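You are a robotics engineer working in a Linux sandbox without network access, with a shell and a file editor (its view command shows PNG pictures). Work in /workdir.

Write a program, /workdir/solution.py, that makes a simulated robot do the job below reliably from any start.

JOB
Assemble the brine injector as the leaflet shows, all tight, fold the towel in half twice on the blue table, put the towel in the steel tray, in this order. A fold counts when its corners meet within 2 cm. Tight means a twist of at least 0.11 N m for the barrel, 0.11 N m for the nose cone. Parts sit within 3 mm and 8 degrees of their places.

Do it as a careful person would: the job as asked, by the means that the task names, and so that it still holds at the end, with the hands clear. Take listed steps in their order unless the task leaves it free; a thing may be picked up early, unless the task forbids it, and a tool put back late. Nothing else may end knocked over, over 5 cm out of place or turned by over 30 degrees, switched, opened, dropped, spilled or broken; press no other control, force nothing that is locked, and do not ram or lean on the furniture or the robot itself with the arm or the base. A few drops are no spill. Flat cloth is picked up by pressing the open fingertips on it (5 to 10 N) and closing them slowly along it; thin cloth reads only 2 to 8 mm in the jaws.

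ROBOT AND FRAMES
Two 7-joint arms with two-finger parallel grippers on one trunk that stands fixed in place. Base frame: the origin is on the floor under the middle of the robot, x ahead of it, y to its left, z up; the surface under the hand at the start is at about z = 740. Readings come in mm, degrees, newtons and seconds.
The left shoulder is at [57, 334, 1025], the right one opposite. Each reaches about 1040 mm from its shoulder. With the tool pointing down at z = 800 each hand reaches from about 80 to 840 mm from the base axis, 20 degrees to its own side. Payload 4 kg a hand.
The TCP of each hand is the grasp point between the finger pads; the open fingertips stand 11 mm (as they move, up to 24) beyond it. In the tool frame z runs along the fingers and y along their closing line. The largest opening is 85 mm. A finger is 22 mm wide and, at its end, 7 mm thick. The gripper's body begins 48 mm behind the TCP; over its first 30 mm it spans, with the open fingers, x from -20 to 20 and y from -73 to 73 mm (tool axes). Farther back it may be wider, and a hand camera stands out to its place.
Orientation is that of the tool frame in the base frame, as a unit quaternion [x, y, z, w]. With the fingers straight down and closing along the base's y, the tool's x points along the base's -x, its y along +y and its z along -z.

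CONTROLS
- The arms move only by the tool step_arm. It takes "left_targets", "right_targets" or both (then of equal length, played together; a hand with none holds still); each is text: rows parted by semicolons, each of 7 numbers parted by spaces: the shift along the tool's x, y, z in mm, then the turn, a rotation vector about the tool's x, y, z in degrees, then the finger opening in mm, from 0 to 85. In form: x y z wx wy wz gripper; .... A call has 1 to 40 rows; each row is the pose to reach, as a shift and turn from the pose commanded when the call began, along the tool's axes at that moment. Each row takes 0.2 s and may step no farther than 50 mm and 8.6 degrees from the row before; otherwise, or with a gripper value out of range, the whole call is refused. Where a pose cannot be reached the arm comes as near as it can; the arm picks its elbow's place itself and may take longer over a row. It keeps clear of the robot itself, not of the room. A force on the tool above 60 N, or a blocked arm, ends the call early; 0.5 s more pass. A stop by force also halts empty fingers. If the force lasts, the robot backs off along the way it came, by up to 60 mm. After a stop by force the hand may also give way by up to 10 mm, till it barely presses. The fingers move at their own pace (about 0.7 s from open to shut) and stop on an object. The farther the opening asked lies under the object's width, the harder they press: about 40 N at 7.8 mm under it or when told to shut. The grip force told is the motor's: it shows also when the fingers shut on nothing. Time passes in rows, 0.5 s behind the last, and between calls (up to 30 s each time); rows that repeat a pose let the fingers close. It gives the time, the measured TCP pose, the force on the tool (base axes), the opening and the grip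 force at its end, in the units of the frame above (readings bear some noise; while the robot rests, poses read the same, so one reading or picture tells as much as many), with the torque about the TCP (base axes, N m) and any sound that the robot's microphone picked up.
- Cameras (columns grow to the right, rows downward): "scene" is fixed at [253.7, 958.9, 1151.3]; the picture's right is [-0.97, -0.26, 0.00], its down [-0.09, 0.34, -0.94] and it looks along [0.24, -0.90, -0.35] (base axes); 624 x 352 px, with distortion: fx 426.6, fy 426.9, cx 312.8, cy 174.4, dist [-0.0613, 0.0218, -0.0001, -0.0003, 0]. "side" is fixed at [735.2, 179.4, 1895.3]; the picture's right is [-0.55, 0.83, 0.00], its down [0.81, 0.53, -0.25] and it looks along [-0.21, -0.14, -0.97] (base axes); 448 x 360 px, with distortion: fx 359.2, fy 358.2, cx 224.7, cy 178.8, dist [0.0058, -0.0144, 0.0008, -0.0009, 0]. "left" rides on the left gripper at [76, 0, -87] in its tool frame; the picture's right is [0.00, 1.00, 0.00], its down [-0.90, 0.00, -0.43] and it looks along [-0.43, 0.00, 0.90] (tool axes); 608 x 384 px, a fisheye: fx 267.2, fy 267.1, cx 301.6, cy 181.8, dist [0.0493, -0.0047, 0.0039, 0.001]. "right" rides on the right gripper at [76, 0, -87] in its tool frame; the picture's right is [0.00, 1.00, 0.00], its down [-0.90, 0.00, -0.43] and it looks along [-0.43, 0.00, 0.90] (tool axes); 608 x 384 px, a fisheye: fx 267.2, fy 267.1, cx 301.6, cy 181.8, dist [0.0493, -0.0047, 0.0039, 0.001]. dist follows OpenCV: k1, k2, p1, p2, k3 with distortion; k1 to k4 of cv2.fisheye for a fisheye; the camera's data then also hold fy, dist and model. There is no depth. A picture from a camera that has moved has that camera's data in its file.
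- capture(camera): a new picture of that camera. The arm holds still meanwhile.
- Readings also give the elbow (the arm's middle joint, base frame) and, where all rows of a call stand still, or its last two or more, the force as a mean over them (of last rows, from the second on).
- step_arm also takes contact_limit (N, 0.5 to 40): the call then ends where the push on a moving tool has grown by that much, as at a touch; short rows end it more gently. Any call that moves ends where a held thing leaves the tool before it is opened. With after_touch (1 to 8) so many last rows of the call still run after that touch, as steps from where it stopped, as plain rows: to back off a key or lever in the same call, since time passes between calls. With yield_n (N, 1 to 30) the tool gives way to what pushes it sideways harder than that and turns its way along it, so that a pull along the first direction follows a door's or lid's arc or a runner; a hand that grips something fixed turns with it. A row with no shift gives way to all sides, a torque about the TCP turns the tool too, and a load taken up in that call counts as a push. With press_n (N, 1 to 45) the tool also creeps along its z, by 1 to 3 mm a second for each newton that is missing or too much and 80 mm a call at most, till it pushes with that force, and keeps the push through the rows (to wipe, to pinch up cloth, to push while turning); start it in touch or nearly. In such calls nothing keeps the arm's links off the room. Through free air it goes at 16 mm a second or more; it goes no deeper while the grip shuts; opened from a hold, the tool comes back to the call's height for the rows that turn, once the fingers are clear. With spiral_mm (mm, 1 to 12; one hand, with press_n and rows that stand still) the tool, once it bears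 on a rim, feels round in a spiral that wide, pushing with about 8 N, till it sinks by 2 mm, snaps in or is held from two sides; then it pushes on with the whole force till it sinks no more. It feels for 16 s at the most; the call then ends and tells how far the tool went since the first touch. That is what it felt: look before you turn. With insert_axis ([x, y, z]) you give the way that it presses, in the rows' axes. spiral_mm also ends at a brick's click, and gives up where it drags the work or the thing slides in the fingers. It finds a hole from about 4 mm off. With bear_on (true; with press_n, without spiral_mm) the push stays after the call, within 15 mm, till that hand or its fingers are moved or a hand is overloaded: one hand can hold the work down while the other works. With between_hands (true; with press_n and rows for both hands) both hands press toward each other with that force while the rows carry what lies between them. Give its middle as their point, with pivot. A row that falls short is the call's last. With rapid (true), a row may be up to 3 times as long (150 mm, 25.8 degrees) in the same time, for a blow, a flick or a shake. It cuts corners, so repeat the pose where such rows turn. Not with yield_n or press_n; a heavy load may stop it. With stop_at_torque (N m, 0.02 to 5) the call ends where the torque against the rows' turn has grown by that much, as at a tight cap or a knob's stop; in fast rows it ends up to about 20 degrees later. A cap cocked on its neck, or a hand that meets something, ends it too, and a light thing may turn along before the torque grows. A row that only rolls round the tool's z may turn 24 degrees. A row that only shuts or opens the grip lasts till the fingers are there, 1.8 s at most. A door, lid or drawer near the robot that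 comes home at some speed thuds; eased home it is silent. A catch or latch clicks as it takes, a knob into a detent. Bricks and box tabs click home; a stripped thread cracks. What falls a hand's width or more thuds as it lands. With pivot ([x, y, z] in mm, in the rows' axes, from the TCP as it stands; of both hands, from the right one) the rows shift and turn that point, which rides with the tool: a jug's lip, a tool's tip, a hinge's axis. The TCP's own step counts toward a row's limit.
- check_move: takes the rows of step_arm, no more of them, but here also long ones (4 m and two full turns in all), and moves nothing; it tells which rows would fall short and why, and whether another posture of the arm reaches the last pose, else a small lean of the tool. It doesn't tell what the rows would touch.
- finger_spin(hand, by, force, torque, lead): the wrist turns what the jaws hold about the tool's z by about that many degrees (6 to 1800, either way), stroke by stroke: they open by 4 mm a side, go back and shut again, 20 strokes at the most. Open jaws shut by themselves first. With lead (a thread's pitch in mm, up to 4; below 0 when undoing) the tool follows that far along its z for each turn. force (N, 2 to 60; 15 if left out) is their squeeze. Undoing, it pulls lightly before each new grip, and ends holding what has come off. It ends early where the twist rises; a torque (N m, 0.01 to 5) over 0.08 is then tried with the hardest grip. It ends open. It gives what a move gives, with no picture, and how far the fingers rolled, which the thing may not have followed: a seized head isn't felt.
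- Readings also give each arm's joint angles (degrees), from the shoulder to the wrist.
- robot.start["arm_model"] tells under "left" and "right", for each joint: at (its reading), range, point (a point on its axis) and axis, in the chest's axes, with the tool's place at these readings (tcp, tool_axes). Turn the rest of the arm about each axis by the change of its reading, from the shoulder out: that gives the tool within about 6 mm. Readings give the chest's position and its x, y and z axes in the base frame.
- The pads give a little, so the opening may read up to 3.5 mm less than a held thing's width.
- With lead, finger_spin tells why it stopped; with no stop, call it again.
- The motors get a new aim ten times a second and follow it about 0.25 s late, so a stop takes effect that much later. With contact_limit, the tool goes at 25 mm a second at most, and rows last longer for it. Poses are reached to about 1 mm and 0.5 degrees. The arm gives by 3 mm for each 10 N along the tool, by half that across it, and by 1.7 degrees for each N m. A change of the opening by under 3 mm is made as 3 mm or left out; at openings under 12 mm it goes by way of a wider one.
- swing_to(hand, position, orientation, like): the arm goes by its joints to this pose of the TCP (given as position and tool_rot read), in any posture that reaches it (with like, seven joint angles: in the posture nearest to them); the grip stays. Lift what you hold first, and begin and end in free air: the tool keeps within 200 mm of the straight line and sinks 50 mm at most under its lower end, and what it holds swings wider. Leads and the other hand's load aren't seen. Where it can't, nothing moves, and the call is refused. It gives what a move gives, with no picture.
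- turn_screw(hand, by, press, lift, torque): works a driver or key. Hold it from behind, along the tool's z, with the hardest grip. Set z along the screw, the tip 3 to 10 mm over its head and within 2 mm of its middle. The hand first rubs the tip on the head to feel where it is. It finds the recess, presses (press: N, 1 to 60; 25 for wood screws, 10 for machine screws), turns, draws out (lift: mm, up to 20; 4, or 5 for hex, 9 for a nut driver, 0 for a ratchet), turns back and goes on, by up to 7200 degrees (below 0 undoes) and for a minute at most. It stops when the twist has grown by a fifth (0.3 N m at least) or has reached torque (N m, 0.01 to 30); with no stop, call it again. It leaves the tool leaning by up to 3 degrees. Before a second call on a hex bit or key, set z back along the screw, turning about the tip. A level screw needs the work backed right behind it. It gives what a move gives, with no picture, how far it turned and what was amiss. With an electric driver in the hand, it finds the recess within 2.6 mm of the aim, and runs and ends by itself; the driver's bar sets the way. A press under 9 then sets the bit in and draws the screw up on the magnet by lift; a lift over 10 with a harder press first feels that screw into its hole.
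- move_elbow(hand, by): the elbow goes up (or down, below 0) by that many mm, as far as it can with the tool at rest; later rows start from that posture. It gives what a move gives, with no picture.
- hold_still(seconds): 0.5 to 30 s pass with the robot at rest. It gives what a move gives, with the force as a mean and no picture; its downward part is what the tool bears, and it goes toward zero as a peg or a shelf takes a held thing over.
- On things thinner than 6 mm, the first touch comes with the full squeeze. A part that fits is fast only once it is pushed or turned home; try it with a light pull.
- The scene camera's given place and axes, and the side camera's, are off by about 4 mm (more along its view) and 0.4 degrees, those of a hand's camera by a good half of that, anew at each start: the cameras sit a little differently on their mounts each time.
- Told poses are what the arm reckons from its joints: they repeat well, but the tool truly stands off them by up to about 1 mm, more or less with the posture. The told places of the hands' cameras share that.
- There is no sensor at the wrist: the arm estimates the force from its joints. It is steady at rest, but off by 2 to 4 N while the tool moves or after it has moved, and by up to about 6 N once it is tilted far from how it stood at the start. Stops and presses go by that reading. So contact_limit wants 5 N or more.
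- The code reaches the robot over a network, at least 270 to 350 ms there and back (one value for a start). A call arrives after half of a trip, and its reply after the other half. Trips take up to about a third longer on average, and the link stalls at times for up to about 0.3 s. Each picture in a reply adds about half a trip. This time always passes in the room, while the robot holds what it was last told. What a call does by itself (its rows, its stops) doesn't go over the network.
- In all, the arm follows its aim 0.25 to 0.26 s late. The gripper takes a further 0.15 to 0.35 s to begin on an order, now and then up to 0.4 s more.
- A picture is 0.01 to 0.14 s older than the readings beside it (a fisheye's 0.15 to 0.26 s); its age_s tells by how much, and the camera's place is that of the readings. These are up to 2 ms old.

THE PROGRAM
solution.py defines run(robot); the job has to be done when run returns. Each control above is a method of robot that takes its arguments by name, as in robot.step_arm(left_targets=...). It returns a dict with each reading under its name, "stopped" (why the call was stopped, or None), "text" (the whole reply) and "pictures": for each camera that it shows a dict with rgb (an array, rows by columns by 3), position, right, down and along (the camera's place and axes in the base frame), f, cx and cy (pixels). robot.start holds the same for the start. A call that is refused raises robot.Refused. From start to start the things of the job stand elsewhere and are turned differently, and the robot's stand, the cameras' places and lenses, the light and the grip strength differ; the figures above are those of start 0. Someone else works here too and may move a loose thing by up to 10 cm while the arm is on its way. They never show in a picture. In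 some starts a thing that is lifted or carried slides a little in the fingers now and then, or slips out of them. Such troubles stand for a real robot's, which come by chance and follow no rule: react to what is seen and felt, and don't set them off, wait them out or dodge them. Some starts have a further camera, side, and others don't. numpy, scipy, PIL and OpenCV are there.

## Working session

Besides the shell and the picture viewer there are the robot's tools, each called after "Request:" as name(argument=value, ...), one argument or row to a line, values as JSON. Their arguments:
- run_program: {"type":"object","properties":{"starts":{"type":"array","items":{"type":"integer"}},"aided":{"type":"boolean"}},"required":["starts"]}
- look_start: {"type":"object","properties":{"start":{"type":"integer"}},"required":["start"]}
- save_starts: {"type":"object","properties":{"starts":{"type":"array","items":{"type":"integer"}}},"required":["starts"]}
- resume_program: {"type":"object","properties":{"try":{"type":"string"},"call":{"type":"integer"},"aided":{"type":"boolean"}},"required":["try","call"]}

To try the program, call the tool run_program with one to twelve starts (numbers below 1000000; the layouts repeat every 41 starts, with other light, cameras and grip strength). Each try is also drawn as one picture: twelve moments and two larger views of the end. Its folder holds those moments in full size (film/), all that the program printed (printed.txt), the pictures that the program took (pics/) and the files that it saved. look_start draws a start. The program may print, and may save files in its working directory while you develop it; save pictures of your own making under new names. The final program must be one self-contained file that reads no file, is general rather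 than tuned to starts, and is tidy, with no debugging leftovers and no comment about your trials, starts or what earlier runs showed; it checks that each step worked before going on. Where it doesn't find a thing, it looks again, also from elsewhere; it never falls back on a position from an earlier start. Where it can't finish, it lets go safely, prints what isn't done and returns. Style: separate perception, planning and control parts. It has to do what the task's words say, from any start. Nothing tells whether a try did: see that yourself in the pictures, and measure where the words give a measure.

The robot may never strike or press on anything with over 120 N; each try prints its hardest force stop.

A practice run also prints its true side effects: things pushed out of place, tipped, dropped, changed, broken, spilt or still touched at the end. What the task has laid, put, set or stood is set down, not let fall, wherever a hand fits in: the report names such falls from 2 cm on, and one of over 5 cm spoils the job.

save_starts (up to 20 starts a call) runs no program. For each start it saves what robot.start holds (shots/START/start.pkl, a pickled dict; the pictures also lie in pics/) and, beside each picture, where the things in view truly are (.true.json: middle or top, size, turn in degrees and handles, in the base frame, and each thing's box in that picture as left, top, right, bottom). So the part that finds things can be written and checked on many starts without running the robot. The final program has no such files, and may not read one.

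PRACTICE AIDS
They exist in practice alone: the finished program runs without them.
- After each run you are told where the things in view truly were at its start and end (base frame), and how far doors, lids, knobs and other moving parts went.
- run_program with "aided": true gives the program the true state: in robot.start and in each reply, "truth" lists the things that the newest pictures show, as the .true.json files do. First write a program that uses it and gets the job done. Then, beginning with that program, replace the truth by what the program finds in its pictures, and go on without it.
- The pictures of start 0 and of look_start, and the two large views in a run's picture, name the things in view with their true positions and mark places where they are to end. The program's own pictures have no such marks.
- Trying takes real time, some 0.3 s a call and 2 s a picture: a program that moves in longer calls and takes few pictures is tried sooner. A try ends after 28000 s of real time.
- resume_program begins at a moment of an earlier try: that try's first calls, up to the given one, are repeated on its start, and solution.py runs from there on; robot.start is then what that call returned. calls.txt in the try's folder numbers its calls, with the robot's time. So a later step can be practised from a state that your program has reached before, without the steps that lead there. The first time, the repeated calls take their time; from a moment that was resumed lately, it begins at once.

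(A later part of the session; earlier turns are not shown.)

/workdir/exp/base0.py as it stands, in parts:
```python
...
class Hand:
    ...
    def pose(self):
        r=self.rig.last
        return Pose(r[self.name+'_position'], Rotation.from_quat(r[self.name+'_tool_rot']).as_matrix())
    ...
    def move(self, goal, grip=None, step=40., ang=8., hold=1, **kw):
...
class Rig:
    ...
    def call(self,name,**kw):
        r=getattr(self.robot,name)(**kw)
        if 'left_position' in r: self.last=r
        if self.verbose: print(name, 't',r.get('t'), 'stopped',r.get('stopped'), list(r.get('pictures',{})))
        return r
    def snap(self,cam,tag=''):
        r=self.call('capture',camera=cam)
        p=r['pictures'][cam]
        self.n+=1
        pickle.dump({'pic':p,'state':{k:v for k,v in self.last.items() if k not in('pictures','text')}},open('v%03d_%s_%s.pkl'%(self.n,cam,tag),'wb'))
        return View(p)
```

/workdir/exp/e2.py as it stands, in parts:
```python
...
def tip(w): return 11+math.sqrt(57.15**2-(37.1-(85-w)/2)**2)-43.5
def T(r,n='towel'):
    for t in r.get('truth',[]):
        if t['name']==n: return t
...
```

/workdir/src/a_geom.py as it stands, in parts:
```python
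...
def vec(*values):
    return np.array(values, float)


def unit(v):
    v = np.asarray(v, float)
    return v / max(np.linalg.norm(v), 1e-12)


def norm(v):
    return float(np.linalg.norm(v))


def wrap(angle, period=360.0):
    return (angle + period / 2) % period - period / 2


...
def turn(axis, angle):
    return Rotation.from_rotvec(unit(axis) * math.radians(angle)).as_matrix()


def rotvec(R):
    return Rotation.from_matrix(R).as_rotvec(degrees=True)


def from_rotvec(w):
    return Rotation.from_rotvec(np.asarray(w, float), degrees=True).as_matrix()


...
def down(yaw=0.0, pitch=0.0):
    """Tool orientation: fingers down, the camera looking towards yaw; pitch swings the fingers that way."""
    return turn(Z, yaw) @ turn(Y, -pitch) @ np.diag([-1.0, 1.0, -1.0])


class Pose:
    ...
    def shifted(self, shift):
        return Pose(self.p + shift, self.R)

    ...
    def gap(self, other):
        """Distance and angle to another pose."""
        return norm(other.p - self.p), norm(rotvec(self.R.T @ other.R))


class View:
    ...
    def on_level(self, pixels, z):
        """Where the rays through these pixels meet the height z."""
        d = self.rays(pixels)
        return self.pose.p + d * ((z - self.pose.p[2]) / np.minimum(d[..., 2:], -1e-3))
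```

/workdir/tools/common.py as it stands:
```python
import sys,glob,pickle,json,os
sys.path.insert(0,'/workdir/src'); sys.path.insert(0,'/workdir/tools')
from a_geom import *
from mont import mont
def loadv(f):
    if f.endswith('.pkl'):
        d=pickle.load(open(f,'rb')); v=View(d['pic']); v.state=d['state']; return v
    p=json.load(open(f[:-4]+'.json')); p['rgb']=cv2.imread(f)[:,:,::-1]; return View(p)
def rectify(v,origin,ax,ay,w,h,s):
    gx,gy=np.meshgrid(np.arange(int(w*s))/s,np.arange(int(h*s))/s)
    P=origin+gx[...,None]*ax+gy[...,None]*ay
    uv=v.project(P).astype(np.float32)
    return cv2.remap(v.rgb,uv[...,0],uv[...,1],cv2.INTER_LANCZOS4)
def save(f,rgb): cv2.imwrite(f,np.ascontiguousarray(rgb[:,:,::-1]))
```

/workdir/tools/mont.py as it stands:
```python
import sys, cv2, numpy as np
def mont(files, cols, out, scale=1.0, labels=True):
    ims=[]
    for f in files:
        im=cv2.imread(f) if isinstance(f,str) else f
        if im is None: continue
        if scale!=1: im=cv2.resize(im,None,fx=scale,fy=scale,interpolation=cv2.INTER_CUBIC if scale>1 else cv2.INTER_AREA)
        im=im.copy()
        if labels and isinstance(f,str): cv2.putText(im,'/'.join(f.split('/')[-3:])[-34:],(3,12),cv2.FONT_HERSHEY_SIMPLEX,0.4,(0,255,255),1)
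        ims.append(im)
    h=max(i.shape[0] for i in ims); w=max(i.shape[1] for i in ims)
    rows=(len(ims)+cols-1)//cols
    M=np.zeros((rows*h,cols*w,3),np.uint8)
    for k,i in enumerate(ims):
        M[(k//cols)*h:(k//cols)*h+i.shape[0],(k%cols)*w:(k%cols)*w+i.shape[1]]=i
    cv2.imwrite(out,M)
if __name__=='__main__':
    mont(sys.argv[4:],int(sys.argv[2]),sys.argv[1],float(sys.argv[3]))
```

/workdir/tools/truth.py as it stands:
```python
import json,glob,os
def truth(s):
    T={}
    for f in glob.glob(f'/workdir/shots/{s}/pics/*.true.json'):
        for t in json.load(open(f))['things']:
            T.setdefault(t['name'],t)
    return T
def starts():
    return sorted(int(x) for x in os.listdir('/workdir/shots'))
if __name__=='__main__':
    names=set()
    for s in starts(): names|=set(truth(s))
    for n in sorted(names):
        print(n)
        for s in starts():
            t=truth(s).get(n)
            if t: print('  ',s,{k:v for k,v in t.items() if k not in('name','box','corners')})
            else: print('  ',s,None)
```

View /workdir/tmp/m.png

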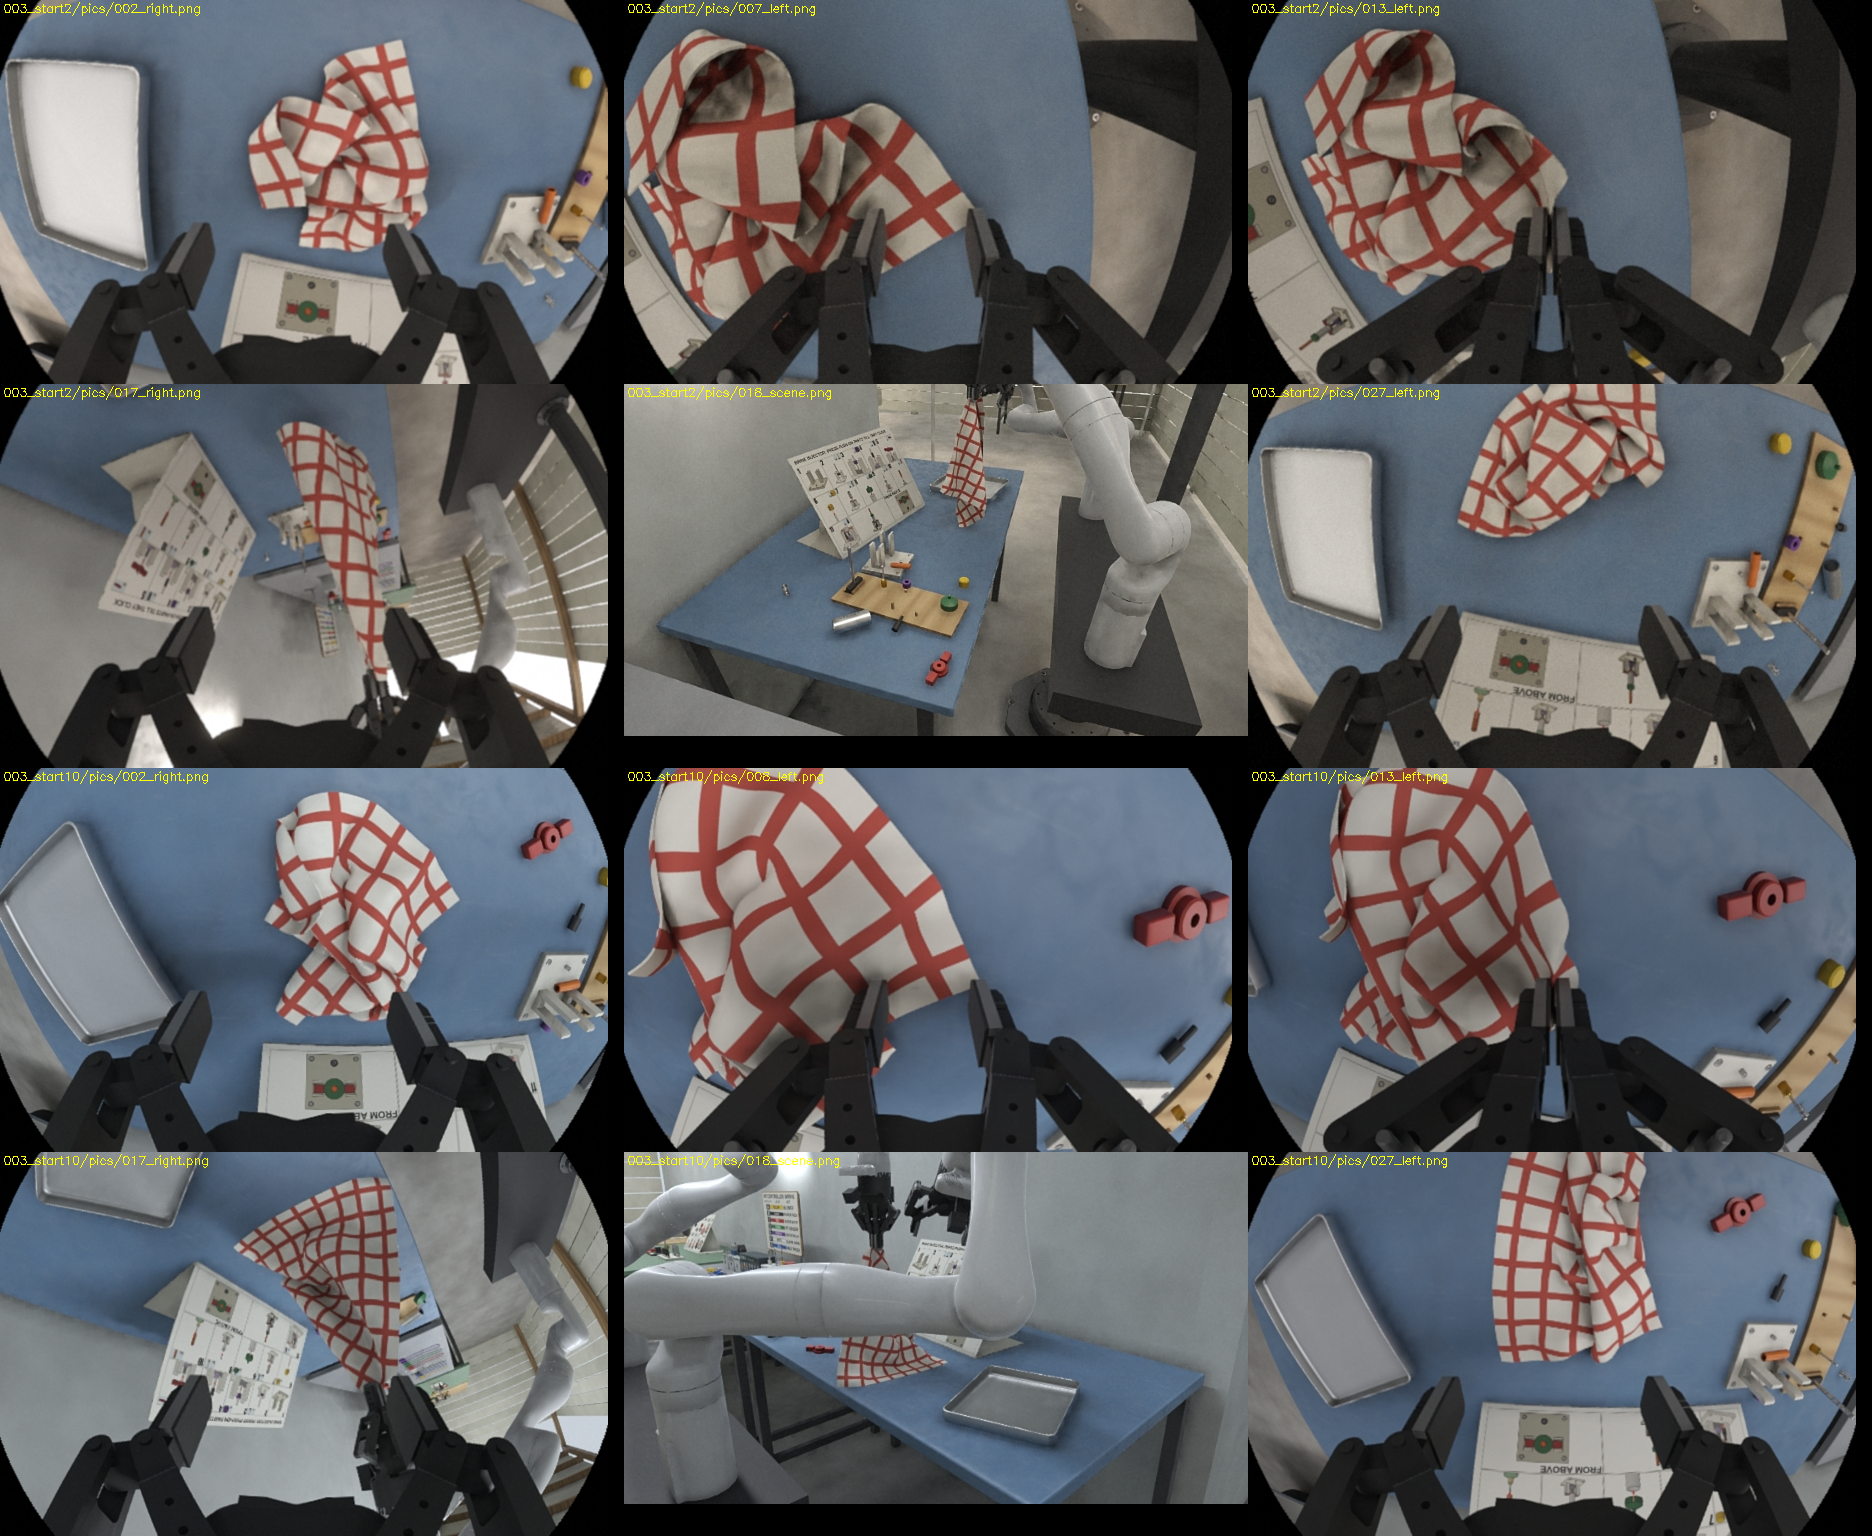

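```bash
cd /workdir
cat > src/b_kin.py <<'EOF'

def turns(axes, angles):
    """Rotation matrices for arrays of unit axes and angles."""
    return Rotation.from_rotvec(axes * np.asarray(angles, float)[..., None], degrees=True).as_matrix()


def signed_angles(a, b, axis):
    return np.degrees(np.arctan2((np.cross(a, b) * axis).sum(-1), (a * b).sum(-1)))


def units(v):
    return v / np.maximum(np.linalg.norm(v, axis=-1, keepdims=True), 1e-9)


class Kinematics:
    """One arm: shoulder, elbow and wrist, with the elbow free to swivel."""

    SWIVELS = np.arange(-100.0, 101.0, 5.0)

    def __init__(self, start, name):
        model = start["arm_model"][name]
        chest = Pose(start["chest position"], Rotation.from_matrix(np.array(start["chest axes"]).T).as_matrix())
        self.at = np.array(model["at"], float)
        self.limits = np.array(model["range"], float)
        self.points = chest @ model["point"]
        self.axes = units(np.array(model["axis"], float) @ chest.R.T)
        self.tool = chest @ Pose(model["tcp"], Rotation.from_matrix(np.array(model["tool_axes"]).T).as_matrix())
        shoulder, elbow, wrist = self.points[[1, 3, 5]]
        self.shoulder = vec(*self.points[0, :2], shoulder[2])
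        self.outward = np.sign(shoulder[1])
        self.upper, self.fore, self.hand = norm(elbow - shoulder), norm(wrist - elbow), norm(self.tool.p - wrist)
        links = [Z, unit(elbow - shoulder), unit(wrist - elbow), self.tool.R[:, 2]]
        self.senses = np.ones(7)
        self.senses[::2] = [np.sign(self.axes[2 * i] @ links[i]) for i in range(4)]
        self.senses[1::2] = [np.sign(self.axes[2 * i + 1] @ np.cross(links[i], links[i + 1])) for i in range(3)]
        self.zero = np.zeros(7)
        self.zero = self.at - self._angles(*(v[None] for v in links[1:3]), self.tool.R[None], 1.0)[0]

    def _angles(self, upper, fore, R, flip):
        """Joint angles from the directions of the links."""
        hand = R[..., 2] + 0 * fore
        hinges = [units(np.cross(Z, upper)), units(np.cross(upper, fore)), flip * units(np.cross(fore, hand))]
        angles = [signed_angles(Y, hinges[0], Z), signed_angles(Z, upper, hinges[0]),
                  signed_angles(hinges[0], hinges[1], upper), signed_angles(upper, fore, hinges[1]),
                  signed_angles(hinges[1], hinges[2], fore), signed_angles(fore, hand, hinges[2]),
                  signed_angles(hinges[2], R[..., 1], hand)]
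        return wrap(np.stack(angles, -1) * self.senses + self.zero)

    def forward(self, joints):
        """Tool positions, tool orientations and the (shoulder, elbow, wrist) points for rows of joint angles."""
        joints = np.atleast_2d(joints)
        R, p = np.tile(np.eye(3), (len(joints), 1, 1)), np.zeros((len(joints), 3))
        skeleton = []
        for i in range(7):
            if i % 2:
                skeleton.append(R @ self.points[i] + p)
            step = turns(self.axes[i], joints[:, i] - self.at[i])
            p = p + np.einsum("nij,nj->ni", R, self.points[i] - step @ self.points[i])
            R = R @ step
        return R @ self.tool.p + p, R @ self.tool.R, np.stack(skeleton, 1)

    def postures(self, poses):
        """For each pose, the joint angles of all swivels and both wrist flips, and what each costs (inf: no such)."""
        R = np.array([pose.R for pose in poses])[:, None]
        reach = np.array([pose.p for pose in poses]) - self.hand * R[:, 0, :, 2] - self.shoulder
        span = np.linalg.norm(reach, axis=-1, keepdims=True)
        along = reach / span
        aside = units(np.cross(Z, along))
        above = np.cross(along, aside)
        lead = (self.upper ** 2 - self.fore ** 2 + span ** 2) / (2 * span)
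        radius = np.sqrt(np.maximum(self.upper ** 2 - lead ** 2, 1.0))
        swivel = np.radians(self.SWIVELS)[None, :, None]
        elbow = (lead * along)[:, None] + radius[:, None] * (
            np.cos(swivel) * above[:, None] + np.sin(swivel) * self.outward * aside[:, None])
        upper, fore = units(elbow), units(reach[:, None] - elbow)
        joints = np.concatenate([self._angles(upper, fore, R, flip) for flip in (1.0, -1.0)], 1)
        room = np.minimum(joints - self.limits[:, 0], self.limits[:, 1] - joints)
        cost = (np.maximum(1 - (room - 3) / vec(25, 20, 25, 25, 35, 14, 25), 0) ** 2).sum(-1) * 3
        cost += ((np.tile(self.SWIVELS, 2) - 15) / 45) ** 2
        cost += 3 * np.maximum(1 - np.abs(joints[..., 5]) / 30, 0) ** 2 + 0.7 * (joints[..., 5] < 0)
        cost += 2 * np.maximum(1 - joints[..., 1] / 15, 0) ** 2
        cost[(room.min(-1) < 3) | (span > self.upper + self.fore - 4)] = np.inf
        return joints, cost

    def best_posture(self, poses, near=None):
        """Joint angles for each of these neighbouring poses, all in one posture, and its cost."""
        joints, cost = self.postures(poses)
        total = cost.max(0)
        if len(poses) > 1:
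            total[np.abs(np.diff(joints, axis=0)).max((0, 2)) > 100] = np.inf
        if near is not None:
            total = total + np.abs(joints[0] - near).max(-1) / 200
        best = int(np.argmin(total))
        return joints[:, best], float(total[best])

EOF
python3 - <<'EOF'
import sys,pickle,time
exec(open('src/a_geom.py').read()+open('src/b_kin.py').read())
s=pickle.load(open('shots/11/start.pkl','rb'))
np.set_printoptions(precision=1,suppress=True,linewidth=150)
import glob
for n in('left','right'):
    k=Kinematics(s,n); print(k.senses,k.zero,k.upper,k.fore,k.hand)
    for f in sorted(glob.glob('runs/002_start11/v*%s*.pkl'%n))[:5]:
        st=pickle.load(open(f,'rb'))['state']
        q=np.array(st[n+'_joint angles']); P=Pose(st[n+'_position'],Rotation.from_quat(st[n+'_tool_rot']).as_matrix())
        p,R,sk=k.forward(q)
        J,c=k.postures([P]); i=np.argmin(np.abs(J[0]-q).max(-1))
        t=time.time();b,cb=k.best_posture([P]);t=time.time()-t
        print(p[0]-P.p,rotvec(R[0].T@P.R),q,k.SWIVELS[i%41],J[0,i]-q,b[0],round(cb,2),round(t,4), k.forward(b)[0][0]-P.p)
EOF
```

```text
[-1.  1.  1.  1.  1.  1.  1.] [  1.9   0.8   3.   -0.8   0.5  -0.4 181.1] 420.81983080648666 314.37493538766734 309.5026494232319
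[-0.2  0.5 -0.1] [ 0.1 -0.  -0. ] [ -7.6  47.3 -52.2  83.2  38.4  68.6 130.1] 40.0 [-0.1  0.8 -0.7  0.5  2.2  1.  -0.8] [  8.4  38.9 -20.3  83.7  16.5  60.5 147.8] 0.0 0.0008 [ 5.5  7.4 -4.4]
[ 0.1  0.2 -0.5] [-0.1 -0.1  0.1] [ -6.6  46.2 -48.5  87.5  46.5  57.1 125.2] 35.0 [ 0.7 -0.   1.2  0.5  1.   0.3  0.3] [  8.3  39.  -20.5  88.   25.6  48.  141.5] 0.0 0.0008 [ 5.3  7.7 -3.8]
[-0.2 -0.5  0.3] [-0.  -0.  -0.1] [ -14.5   87.2 -116.3   79.7   94.5  113.5  175.5] 100.0 [-2.6 -5.7 11.3  0.7 -8.5 -7.6  1.3] [   3.6   41.2  -19.3   80.4   16.8   57.6 -146.1] 0.0 0.0008 [ 4.8  8.  -4.7]
[ 0.3 -0.1  0.4] [ 0.1  0.  -0. ] [-26.5  74.7 -97.3  78.4  76.2  99.8 125.8] 90.0 [0.3 0.9 0.1 0.8 0.6 2.  0.5] [-17.3  47.4 -45.5  79.2  35.9  68.7 148.2] 0.2 0.0008 [-1.4  7.7 -5.6]
[0.2 0.5 0.4] [0.1 0.1 0. ] [ -9.1  76.1 -92.1  40.8  82.2 101.8 147.2] 90.0 [0.3 0.5 0.4 0.8 1.7 1.4 0.8] [ -4.4  63.6 -47.1  41.6  43.4  87.  156.3] 0.86 0.0009 [-0.8  5.3 -4.7]
[ 1.  1. -1.  1. -1.  1. -1.] [  0.6   0.7   1.7  -0.7  -0.   -0.5 181.1] 420.75795892650683 314.4438105608059 309.50046849722213
[-0.2 -0.  -0.6] [-0.  -0.   0.1] [ -0.7  38.8 -33.9  84.9  57.6  36.4 123. ] 25.0 [-2.2  0.9 -3.4  0.2  3.5  1.8 -1.2] [  5.1  36.6 -22.7  85.1  48.6  31.9 129.4] 0.0 0.0008 [ 3.1 -6.7 -1.3]
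[0.1 0.9 0.9] [0.  0.1 0. ] [-12.9  57.1 -44.9  46.7  47.6  50.2 161.6] 40.0 [-0.4  0.1 -0.3  0.4  1.5  0.4  0.3] [ -10.2   54.9  -34.    47.1 -142.7  -48.4  -13.7] 0.89 0.0008 [-3.3 -9.2 -4.3]
[ 0.2 -0.5 -0.2] [-0.1  0.  -0.1] [ -4.6  56.4 -41.2  46.6  49.2  50.9 153.7] 35.0 [ 0.2 -0.4  1.5  0.4 -0.5 -0.3  1.2] [ -5.9  57.2 -45.2  47.   54.3  52.4 153. ] 0.48 0.0008 [-0.3 -7.7 -0.9]
[ 0.2 -0.9 -0.7] [-0.   0.  -0.1] [  4.3  57.8 -38.2  42.1  50.3  53.7 148.5] 35.0 [-0.2  0.  -0.5  0.2  1.8  0.4  0.4] [  5.6  56.9 -33.2  42.3  46.6  52.5 150.6] 0.17 0.0008 [ 1.7 -6.  -0.5]
[-0.2  0.4  0.1] [ 0.  -0.1  0.1] [ 14.1  61.3 -36.   32.3  50.7  59.  146.4] 35.0 [-0.4  0.1 -1.1  0.5  2.5  0.1  0.1] [ 16.1  60.  -26.2  32.8  42.4  56.7 149.1] 0.07 0.0008 [ 2.7 -3.9  0.2]
```

```bash
cd /workdir; python3 - <<'EOF'
import sys; sys.path.insert(0,'tools')
from common import *
np.set_printoptions(precision=1,suppress=True,linewidth=150)
v=loadv('runs/002_start11/pics/042_left.png')
print(v.on_level(np.array([(318,240),(490,238),(486,378),(333,378)])/1.5,752))
print(v.on_level(np.array([(403,268)])/1.5,760))
import truth
for s in range(20):
    st=pickle.load(open(f'shots/{s}/start.pkl','rb'))
    print(s,st['left_position'],st['right_position'],st['left_joint angles'],[(k,p['rgb'].shape[:2],round(p['f'])) for k,p in st['pictures'].items() if k in('left','right')], 'side' in st['pictures'])
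EOF
```

```text
[[556.6  64.6 752. ]
 [555.6 171.8 752. ]
 [665.  173.9 752. ]
 [667.9  58.4 752. ]]
[[572.2 119.  760. ]]
0 [460.6, 290.5, 1106.2] [453.1, -76.9, 1104.4] [-38.9, 24.2, -68.5, 80.2, 22.4, 90.2, 152.3] [('right', (384, 608), 267), ('left', (384, 608), 267)] True
1 [397.1, 232.2, 1113.3] [453.6, -76.1, 1100.3] [-25.9, 9.0, -49.3, 87.6, 6.8, 86.5, 156.6] [('right', (384, 608), 267), ('left', (384, 608), 267)] True
2 [412.6, 202.9, 1111.4] [453.3, -76.8, 1073.1] [-33.5, 26.1, -82.5, 83.9, 25.7, 92.2, 132.9] [('right', (384, 608), 267), ('left', (384, 608), 267)] True
3 [399.0, 228.1, 1104.4] [440.8, -131.7, 1110.9] [-10.2, 7.3, -30.8, 89.0, 3.8, 84.7, 159.4] [('right', (384, 608), 267), ('left', (384, 608), 267)] True
4 [505.6, 432.8, 1040.2] [454.5, -68.0, 1100.9] [19.6, 25.7, 51.0, 82.9, -20.0, 80.9, -148.1] [('right', (384, 608), 267), ('left', (384, 608), 267)] True
5 [453.4, 299.6, 1048.1] [432.7, -155.6, 1071.4] [-44.3, 29.3, -75.8, 90.6, 28.6, 82.6, 146.4] [('right', (384, 608), 267), ('left', (384, 608), 267)] True
6 [476.3, 262.3, 1031.5] [453.7, -74.9, 1052.4] [-19.7, 21.4, -40.9, 88.5, 14.2, 75.5, 157.1] [('right', (384, 608), 267), ('left', (384, 608), 267)] True
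7 [485.0, 395.2, 1038.1] [376.6, -3.9, 1116.8] [36.0, 27.7, 69.9, 88.8, -26.1, 81.8, -144.5] [('right', (384, 608), 267), ('left', (384, 608), 267)] True
8 [496.0, 369.1, 1083.3] [375.6, -18.3, 1100.4] [16.5, 18.2, 31.2, 79.7, -9.3, 84.6, -165.7] [('right', (384, 608), 267), ('left', (384, 608), 267)] True
9 [457.2, 294.3, 1099.0] [534.4, -97.0, 1016.7] [-39.9, 23.2, -67.5, 82.2, 21.5, 88.4, 153.7] [('right', (384, 608), 267), ('left', (384, 608), 267)] True
10 [478.4, 258.9, 1069.0] [446.8, -106.7, 1052.8] [-26.5, 24.0, -54.9, 82.4, 19.7, 83.6, 151.9] [('right', (384, 608), 267), ('left', (384, 608), 267)] True
11 [404.1, 218.4, 1086.0] [508.5, -191.2, 1018.3] [-35.4, 18.6, -71.5, 90.1, 17.5, 84.2, 142.9] [('right', (384, 608), 267), ('left', (384, 608), 267)] True
12 [462.8, 284.5, 1090.1] [441.7, -130.4, 1083.5] [-38.8, 26.7, -71.4, 82.2, 25.2, 88.8, 148.8] [('right', (384, 608), 267), ('left', (384, 608), 267)] True
13 [468.4, 275.7, 1012.0] [431.0, -159.9, 1098.9] [-38.7, 36.0, -77.3, 92.4, 35.5, 80.7, 137.6] [('right', (384, 608), 267), ('left', (384, 608), 267)] True
14 [479.6, 255.7, 1082.5] [443.9, -120.7, 1083.1] [-27.8, 25.4, -59.7, 79.9, 22.1, 86.8, 149.6] [('right', (384, 608), 267), ('left', (384, 608), 267)] True
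15 [462.6, 284.2, 1066.9] [441.0, -130.3, 1087.5] [-35.8, 23.8, -62.7, 86.0, 21.1, 83.1, 152.7] [('right', (384, 608), 267), ('left', (384, 608), 267)] True
16 [488.3, 394.1, 1040.1] [376.1, -19.8, 1101.2] [30.2, 23.7, 57.8, 87.7, -20.3, 79.7, -151.0] [('right', (384, 608), 267), ('left', (384, 608), 267)] True
17 [508.3, 367.4, 1053.6] [373.0, -49.7, 1041.7] [29.2, 24.4, 52.5, 82.5, -19.3, 82.5, -156.7] [('right', (384, 608), 267), ('left', (384, 608), 267)] True
18 [447.2, 309.6, 1097.3] [444.1, -118.3, 1096.6] [-45.5, 23.5, -72.3, 84.2, 22.4, 88.3, 154.0] [('right', (384, 608), 267), ('left', (384, 608), 267)] True
19 [528.2, 430.6, 1045.5] [376.0, 14.2, 1119.0] [18.5, 28.9, 51.5, 77.7, -22.3, 83.8, -148.2] [('right', (384, 608), 267), ('left', (384, 608), 267)] True
```

```bash
cd /workdir; cat > exp/e3.py <<'EOF'
import time
np.set_printoptions(precision=1,suppress=True,linewidth=150)
CAM=Pose(vec(76,0,-87),np.array([[0,1,0],[-0.9009,0,-0.4341],[-0.4341,0,0.9009]]).T)
LOG=open('log.txt','w')
def log(*a): print(*a,file=LOG,flush=True)
def swing(rig,H,K,P):
    q,c=K.best_posture([P],near=np.array(rig.last[H.name+'_joint angles']))
    t=rig.last['t']; q0=np.array(rig.last[H.name+'_joint angles']); p0=H.pose
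    if not np.isfinite(c): log('no posture',P.p); return False
    try:
        r=rig.call('swing_to',hand=H.name,position=P.p.tolist(),orientation=Rotation.from_matrix(P.R).as_quat().tolist(),like=q[0].tolist())
    except rig.robot.Refused as e:
        log('refused',e); return False
    q1=np.array(r[H.name+'_joint angles'])
    log('swing',H.name,'dt %.1f'%(r['t']-t),'dq',q1-q0,'dist %.0f %.0f'%p0.gap(P),'err',q1-q[0],'%.1f %.2f'%H.pose.gap(P),r['stopped'],[l for l in r['text'].split('\n') if ': [' not in l and 'gripper' not in l][1:])
    return True
def look(target,dist,yaw,pitch,off=0):
    R=down(yaw,pitch); d=R@CAM.R@turn(X,off)@Z
    return Pose(np.array(target)-d*dist-R@CAM.p,R)
def run(robot):
    rig=Rig(robot); L,R=rig.left,rig.right; rig.verbose=False
    KL,KR=Kinematics(robot.start,'left'),Kinematics(robot.start,'right')
    S=vec(611,117,775)
    swing(rig,R,KR,Pose(vec(400,-400,1000),down(-90)))
    for yaw,pitch,dist in ((10,0,200),(60,0,200),(120,0,200),(180,-10,210),(240,0,200),(290,0,200),(10,20,200),(60,20,210),(10,-25,190),(180,-30,190),(90,-25,200),(270,-25,200)):
        P=look(S,dist,yaw,pitch,8)
        P.p[2]=max(P.p[2],895 if 170<yaw<330 or yaw==120 else 870)
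        L.move(L.pose.shifted(Z*60))
        if swing(rig,L,KL,P.shifted(Z*60)):
            L.move(P); rig.snap('left','stand')
    L.move(L.pose.shifted(Z*60))
    swing(rig,L,KL,Pose(vec(450,480,950),down(90)))
    L.move(Pose(vec(500,440,830),down(90,-15)))
    for g in (85,60,40,21,8,0):
        L.move(L.pose,grip=g,hold=4); rig.snap('left','fing')
    L.move(L.pose.shifted(Z*150),grip=85)
    for yaw in (0,90):
        swing(rig,L,KL,Pose(vec(520,60,1000),down(yaw)))
        if yaw==0: swing(rig,R,KR,look(vec(520,60,1080),260,90,64,8))
        for g in (85,40,21):
            L.move(L.pose,grip=g,hold=4); rig.snap('right','grip')
    r=rig.call('check_move',left_targets='0 0 -50 0 0 0 85; 0 0 -400 0 0 0 85; 0 0 0 0 0 -100 85')
    log({k:v for k,v in r.items()})
    r=rig.call('check_move',left_targets='0 0 -20 0 0 0 85')
    log({k:v for k,v in r.items()})
EOF
cat src/a_geom.py src/b_kin.py exp/base0.py exp/e3.py > solution.py
```

```text
(no output)
```

Request:
run_program(
  starts=[11],
)

```text
start 11: the program ran to its end; ended at 184 s after 79 calls; force stops 0; side effects: none; picture: runs/004_start11/film.png
truly, at the start (base frame, mm): plunger middle [665.0, 270.0, 809.0], turned -90.0 degrees; dose collar middle [708.0, 343.0, 747.0], turned -51.0 degrees; return spring middle [447.0, 165.0, 754.0], turned -161.0 degrees; winged cap middle [496.0, 14.0, 747.0], turned 177.0 degrees; piston middle [584.0, 344.0, 754.0], turned -34.0 degrees; barrel middle [741.0, 238.0, 756.0], turned -168.0 degrees; nose cone middle [537.0, 132.0, 761.0], turned -111.0 degrees; needle middle [600.0, 237.0, 781.0], turned -90.0 degrees; needle guard middle [501.0, 277.0, 757.0], turned 117.0 degrees; wide nozzle middle [375.0, 346.0, 747.0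], turned 169.0 degrees; towel middle [508.0, -136.0, 759.0], its own corners [[536.0, -92.0, 743.0], [585.0, -193.0, 754.0], [491.0, -153.0, 790.0], [437.0, -18.0, 746.0]], 26% lying open; blue table top [680.0, -125.0, 740.0], turned -90.0 degrees; tray top [559.0, -457.0, 744.0], turned -74.0 degrees; drying board middle [540.0, 270.0, 755.0], turned -90.0 degrees; steel tray middle [559.0, -457.0, 752.0], turned -74.0 degrees; leaflet middle [873.0, -140.0, 873.0], turned -86.0 degrees
truly, at the end (base frame, mm): plunger middle [665.0, 270.0, 809.0], turned -90.0 degrees; dose collar middle [708.0, 343.0, 747.0], turned -51.0 degrees; return spring middle [447.0, 165.0, 754.0], turned -161.0 degrees; winged cap middle [496.0, 14.0, 747.0], turned 177.0 degrees; piston middle [584.0, 344.0, 754.0], turned -34.0 degrees; barrel middle [741.0, 238.0, 756.0], turned -168.0 degrees; nose cone middle [537.0, 132.0, 761.0], turned -111.0 degrees; needle middle [600.0, 237.0, 781.0], turned -90.0 degrees; needle guard middle [501.0, 277.0, 757.0], turned 117.0 degrees; wide nozzle middle [375.0, 346.0, 747.0], turned 169.0 degrees; towel middle [508.0, -136.0, 759.0], its own corners [[536.0, -92.0, 743.0], [585.0, -193.0, 754.0], [491.0, -153.0, 790.0], [437.0, -18.0, 746.0]], 26% lying open; blue table top [680.0, -125.0, 740.0], turned -90.0 degrees; tray top [559.0, -457.0, 744.0], turned -74.0 degrees; drying board middle [540.0, 270.0, 755.0], turned -90.0 degrees; leaflet middle [873.0, -140.0, 873.0], turned -86.0 degrees
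```

```bash
cd /workdir; cat runs/004*/log.txt | cut -c1-700; python3 tools/mont.py tmp/m.png 3 1 $(ls runs/004*/pics/*.png | grep -v 000_ | tail -12)
```

```text
swing right dt 3.6 dq [-42.  -17.4  -2.   24.2 -12.2 -12.6 -53.5] dist 236 90 err [ 2.9 -0.1  2.8 -0.4 -0.   0.   0.3] 0.6 0.36 None []
swing left dt 3.1 dq [ 44.4  30.4  47.2 -22.2   2.3 -16.2  -5.8] dist 319 10 err [-1.2 -0.1 -1.8 -0.2 -1.   0.5 -0.8] 0.6 0.33 None []
swing left dt 3.3 dq [  4.   -3.1  12.3   3.1  -9.5  -2.6 -44.5] dist 12 50 err [-1.9 -0.4 -2.6  0.3 -0.8  0.5 -0.9] 0.3 0.15 None []
swing left dt 4.1 dq [  1.2  -2.9   1.9   2.3  -1.7   0.3 -59.6] dist 23 60 err [-0.9 -0.5 -0.8  0.4 -2.   0.2  0. ] 0.5 0.10 None []
swing left dt 4.5 dq [  1.8  -8.6  -2.1  17.2   6.2 -16.8 -68.5] dist 27 61 err [-0.1 -0.7  0.   0.6 -2.3 -0.1  0.6] 0.5 0.38 None []
swing left dt 3.7 dq [  2.3   9.8   4.6 -19.4  -7.   17.5 -53. ] dist 27 60 err [ 0.4 -0.9  1.8  0.6 -3.6 -0.1  1. ] 0.5 0.27 None []
swing left dt 3.5 dq [ -0.3   1.9  -0.5  -3.7   0.7   1.9 -49.8] dist 13 50 err [-0.7 -0.8  0.1  0.6 -2.8  0.1  0.4] 0.2 0.24 None []
swing left dt 13.6 dq [ -9.5  -9.6 -23.1  31.6  34.1 -25.8 249.3] dist 33 82 err [-1.7  0.1 -2.6 -0.2 -0.6  0.4 -0.6] 0.3 0.39 None []
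swing left dt 3.0 dq [ 19.8   8.7  20.7 -24.1 -12.7  24.  -37.7] dist 22 50 err [-1.4 -0.5 -2.   0.5 -0.9  0.  -0.9] 0.2 0.22 None []
no posture [666.3 126.8 930. ]
swing left dt 8.5 dq [  -9.6  -19.4   -5.3   49.5   16.1  -51.5 -146.4] dist 74 126 err [ 1.8 -0.9  2.4  0.2 -3.8 -1.3  1.9] 0.6 0.23 None []
swing left dt 8.8 dq [-29.7  20.4  -7.6 -31.4 -52.9  26.9 153.7] dist 88 90 err [-0.9 -0.4 -1.6  0.1 -1.   0.5 -0.9] 0.6 0.44 None []
swing left dt 11.5 dq [  49.2   17.4   31.2  -46.7   25.4   43.3 -207.5] dist 117 180 err [-1.4 -1.1 -0.   1.5 -2.9 -0.3 -0.2] 0.4 0.27 None []
swing left dt 11.9 dq [-85.8 -34.8 -42.5  70.9  -0.1 -43.1 215.2] dist 450 180 err [ 0.6 -0.4  0.3 -0.4 -1.1  0.1 -0.1] 0.3 0.20 None []
swing left dt 4.0 dq [ 65.3   1.8  15.8 -15.5   8.1   6.3  40. ] dist 380 91 err [-1.2 -0.1 -1.6 -0.1 -1.1  0.2 -0.4] 0.3 0.16 None []
swing right dt 9.0 dq [  31.4   13.    23.5  -16.8  -66.6    7.1 -160.8] dist 367 180 err [ 0.1  0.2 -0.8 -0.2  0.1  0.8 -0.8] 0.4 0.23 None []
swing left dt 5.8 dq [  8.7  -2.7  17.1   0.8 -10.   -1.8 -82.5] dist 0 90 err [-0.4 -0.8  0.1  0.6 -2.2 -0.   0.6] 0.4 0.30 None []
{'stopped': None, 'text': 'left hand would fall short: row 2, 3 (row 2: joint 6 at its end (1 is at the shoulder); short by 191.0 mm and 2.0 degrees; another posture of the arm reaches the last pose)', 'left hand would fall short': 'row 2, 3 (row 2: joint 6 at its end (1 is at the shoulder); short by 191.0 mm and 2.0 degrees; another posture of the arm reaches the last pose)', 'pictures': {}}
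{'stopped': None, 'text': 'every row is in reach', 'every row is in reach': '', 'pictures': {}}
```

View /workdir/tmp/m.png

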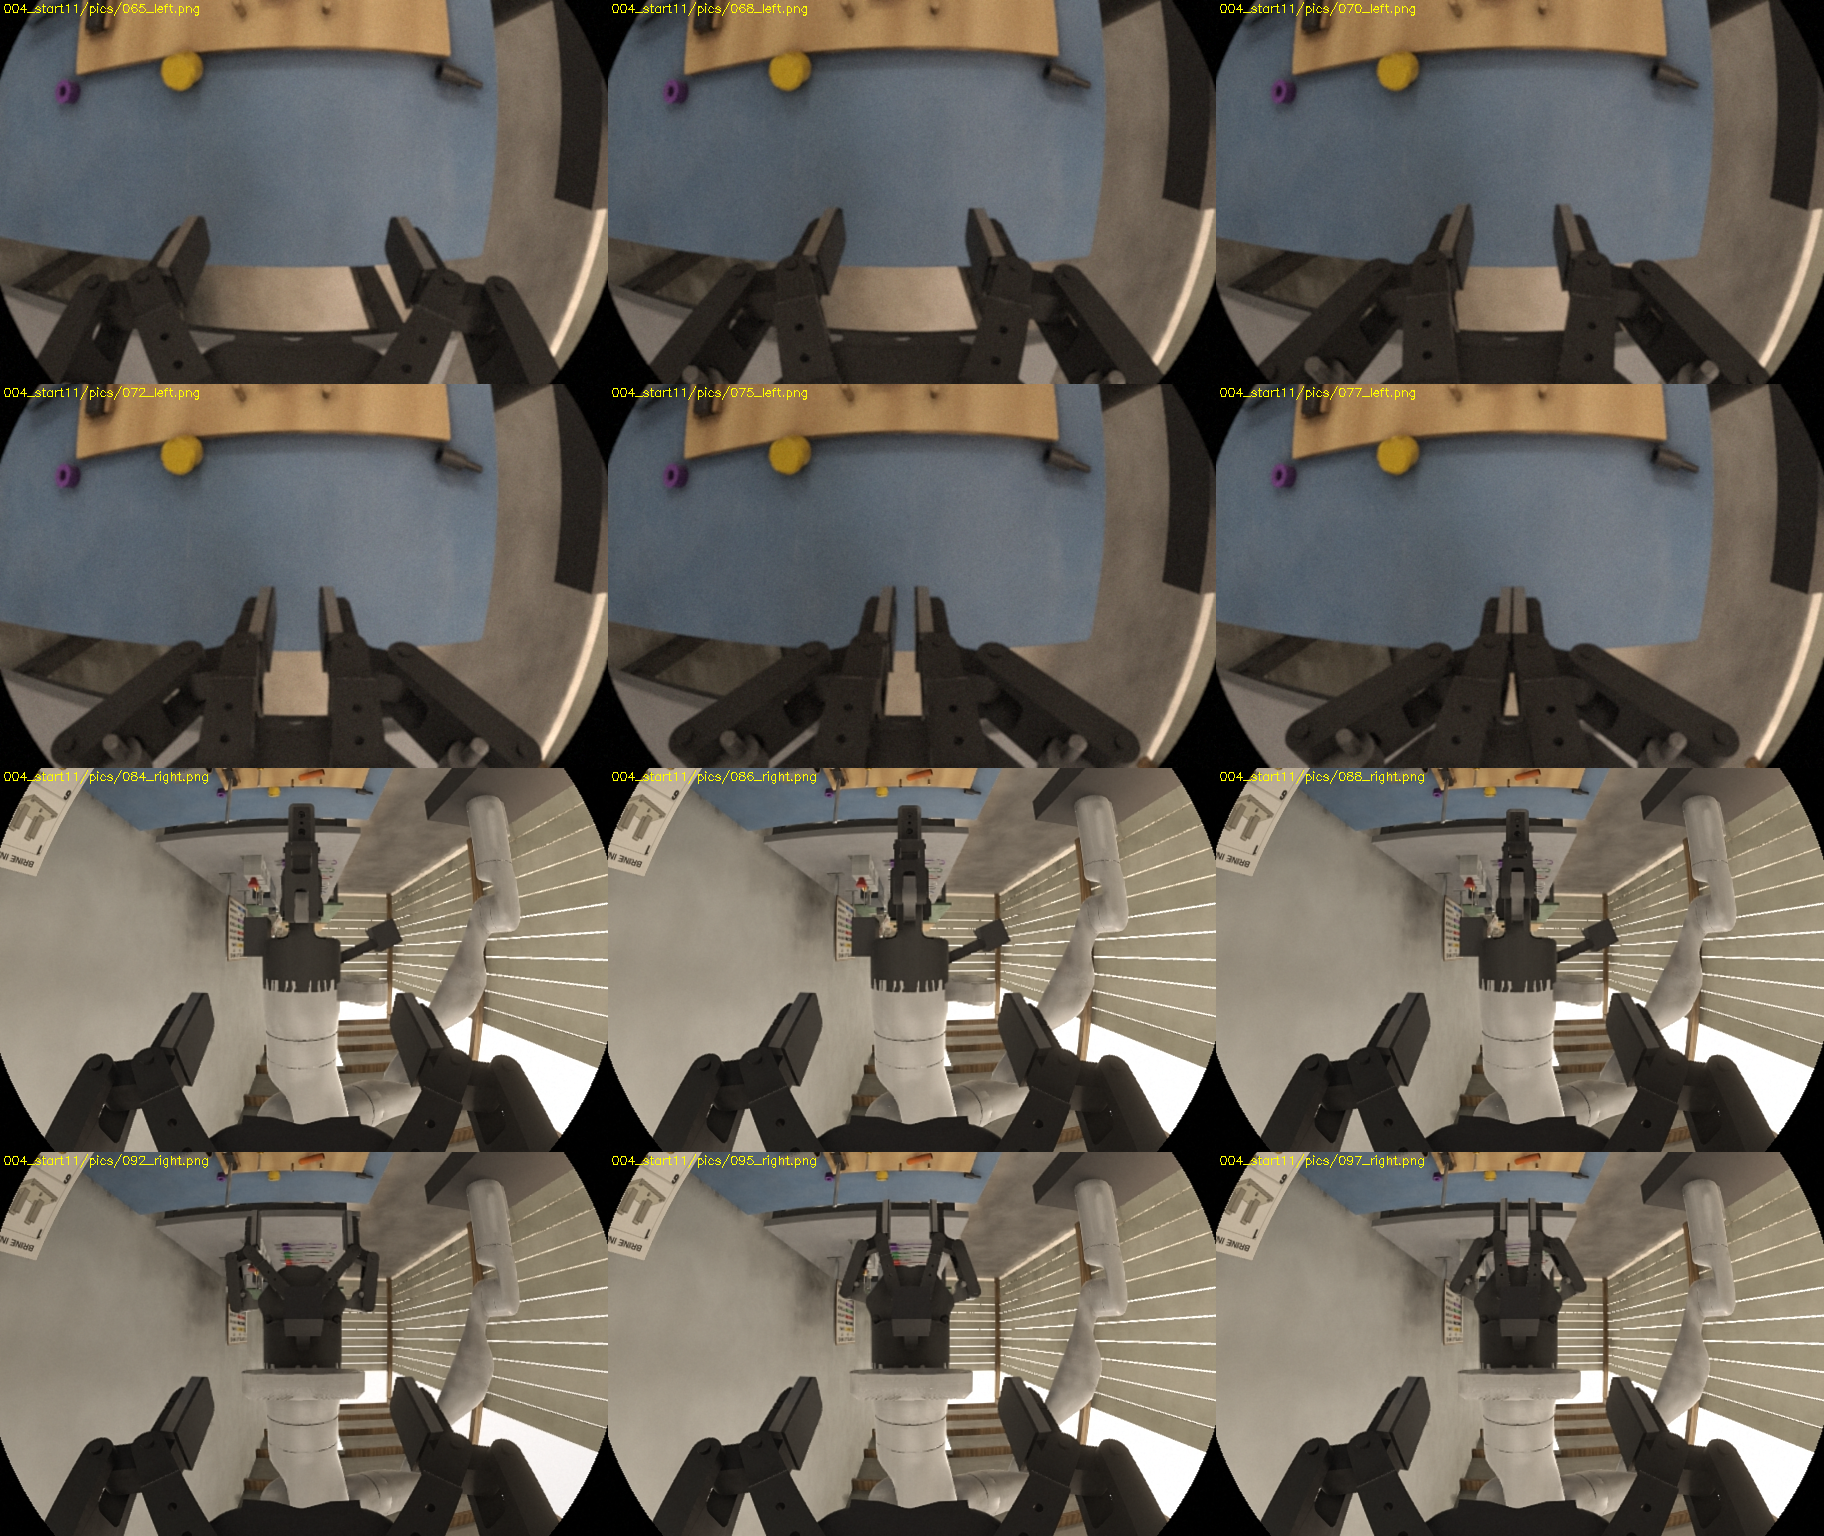

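```bash
cd /workdir; cat >> tools/common.py <<'EOF'
np.set_printoptions(precision=2,suppress=True,linewidth=170)
def tool(v,n):
    return Pose(v.state[n+'_position'],Rotation.from_quat(v.state[n+'_tool_rot']).as_matrix())
def grid(im,s,x0,y0,step=20):
    im=np.ascontiguousarray(im)
    for x in range(int(np.ceil(x0/step))*step,int(x0+im.shape[1]/s),step):
        cv2.line(im,(int((x-x0)*s),0),(int((x-x0)*s),im.shape[0]),(0,255,0),1); cv2.putText(im,str(x),(int((x-x0)*s)+2,10),0,0.4,(255,255,0))
    for y in range(int(np.ceil(y0/step))*step,int(y0+im.shape[0]/s),step):
        cv2.line(im,(0,int((y-y0)*s)),(im.shape[1],int((y-y0)*s)),(0,255,0),1); cv2.putText(im,str(y),(2,int((y-y0)*s)-2),0,0.4,(255,255,0))
    return im
def gam(im,g=0.6): return (255*(im/255.)**g).astype(np.uint8)
EOF
python3 - <<'EOF'
import sys; sys.path.insert(0,'tools')
from common import *
fs=sorted(glob.glob('runs/004*/v*grip.pkl'))
ims=[]
for i,ax,x0,w in ((2,0,-60,170),(3,1,-90,180),(5,1,-90,180)):
    v=loadv(fs[i]); P=tool(v,'left')
    im=rectify(v,P.p+P.R[:,ax]*x0+P.R[:,2]*-190,P.R[:,ax],P.R[:,2],w,230,3.5)
    ims.append(grid(gam(im),3.5,x0,-190)[:,:,::-1])
mont(ims,3,'tmp/a.png')
fs=sorted(glob.glob('runs/004*/v*fing.pkl'))
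ims=[cv2.resize(gam(loadv(fs[0]).rgb)[195:295,140:240],None,fx=6,fy=6,interpolation=cv2.INTER_CUBIC)[:,:,::-1]]
ims+=[cv2.resize(gam(loadv(fs[i]).rgb)[195:295,250:350],None,fx=6,fy=6,interpolation=cv2.INTER_CUBIC)[:,:,::-1] for i in(3,5)]
mont(ims,3,'tmp/b.png')
EOF
```

```text
(no output)
```

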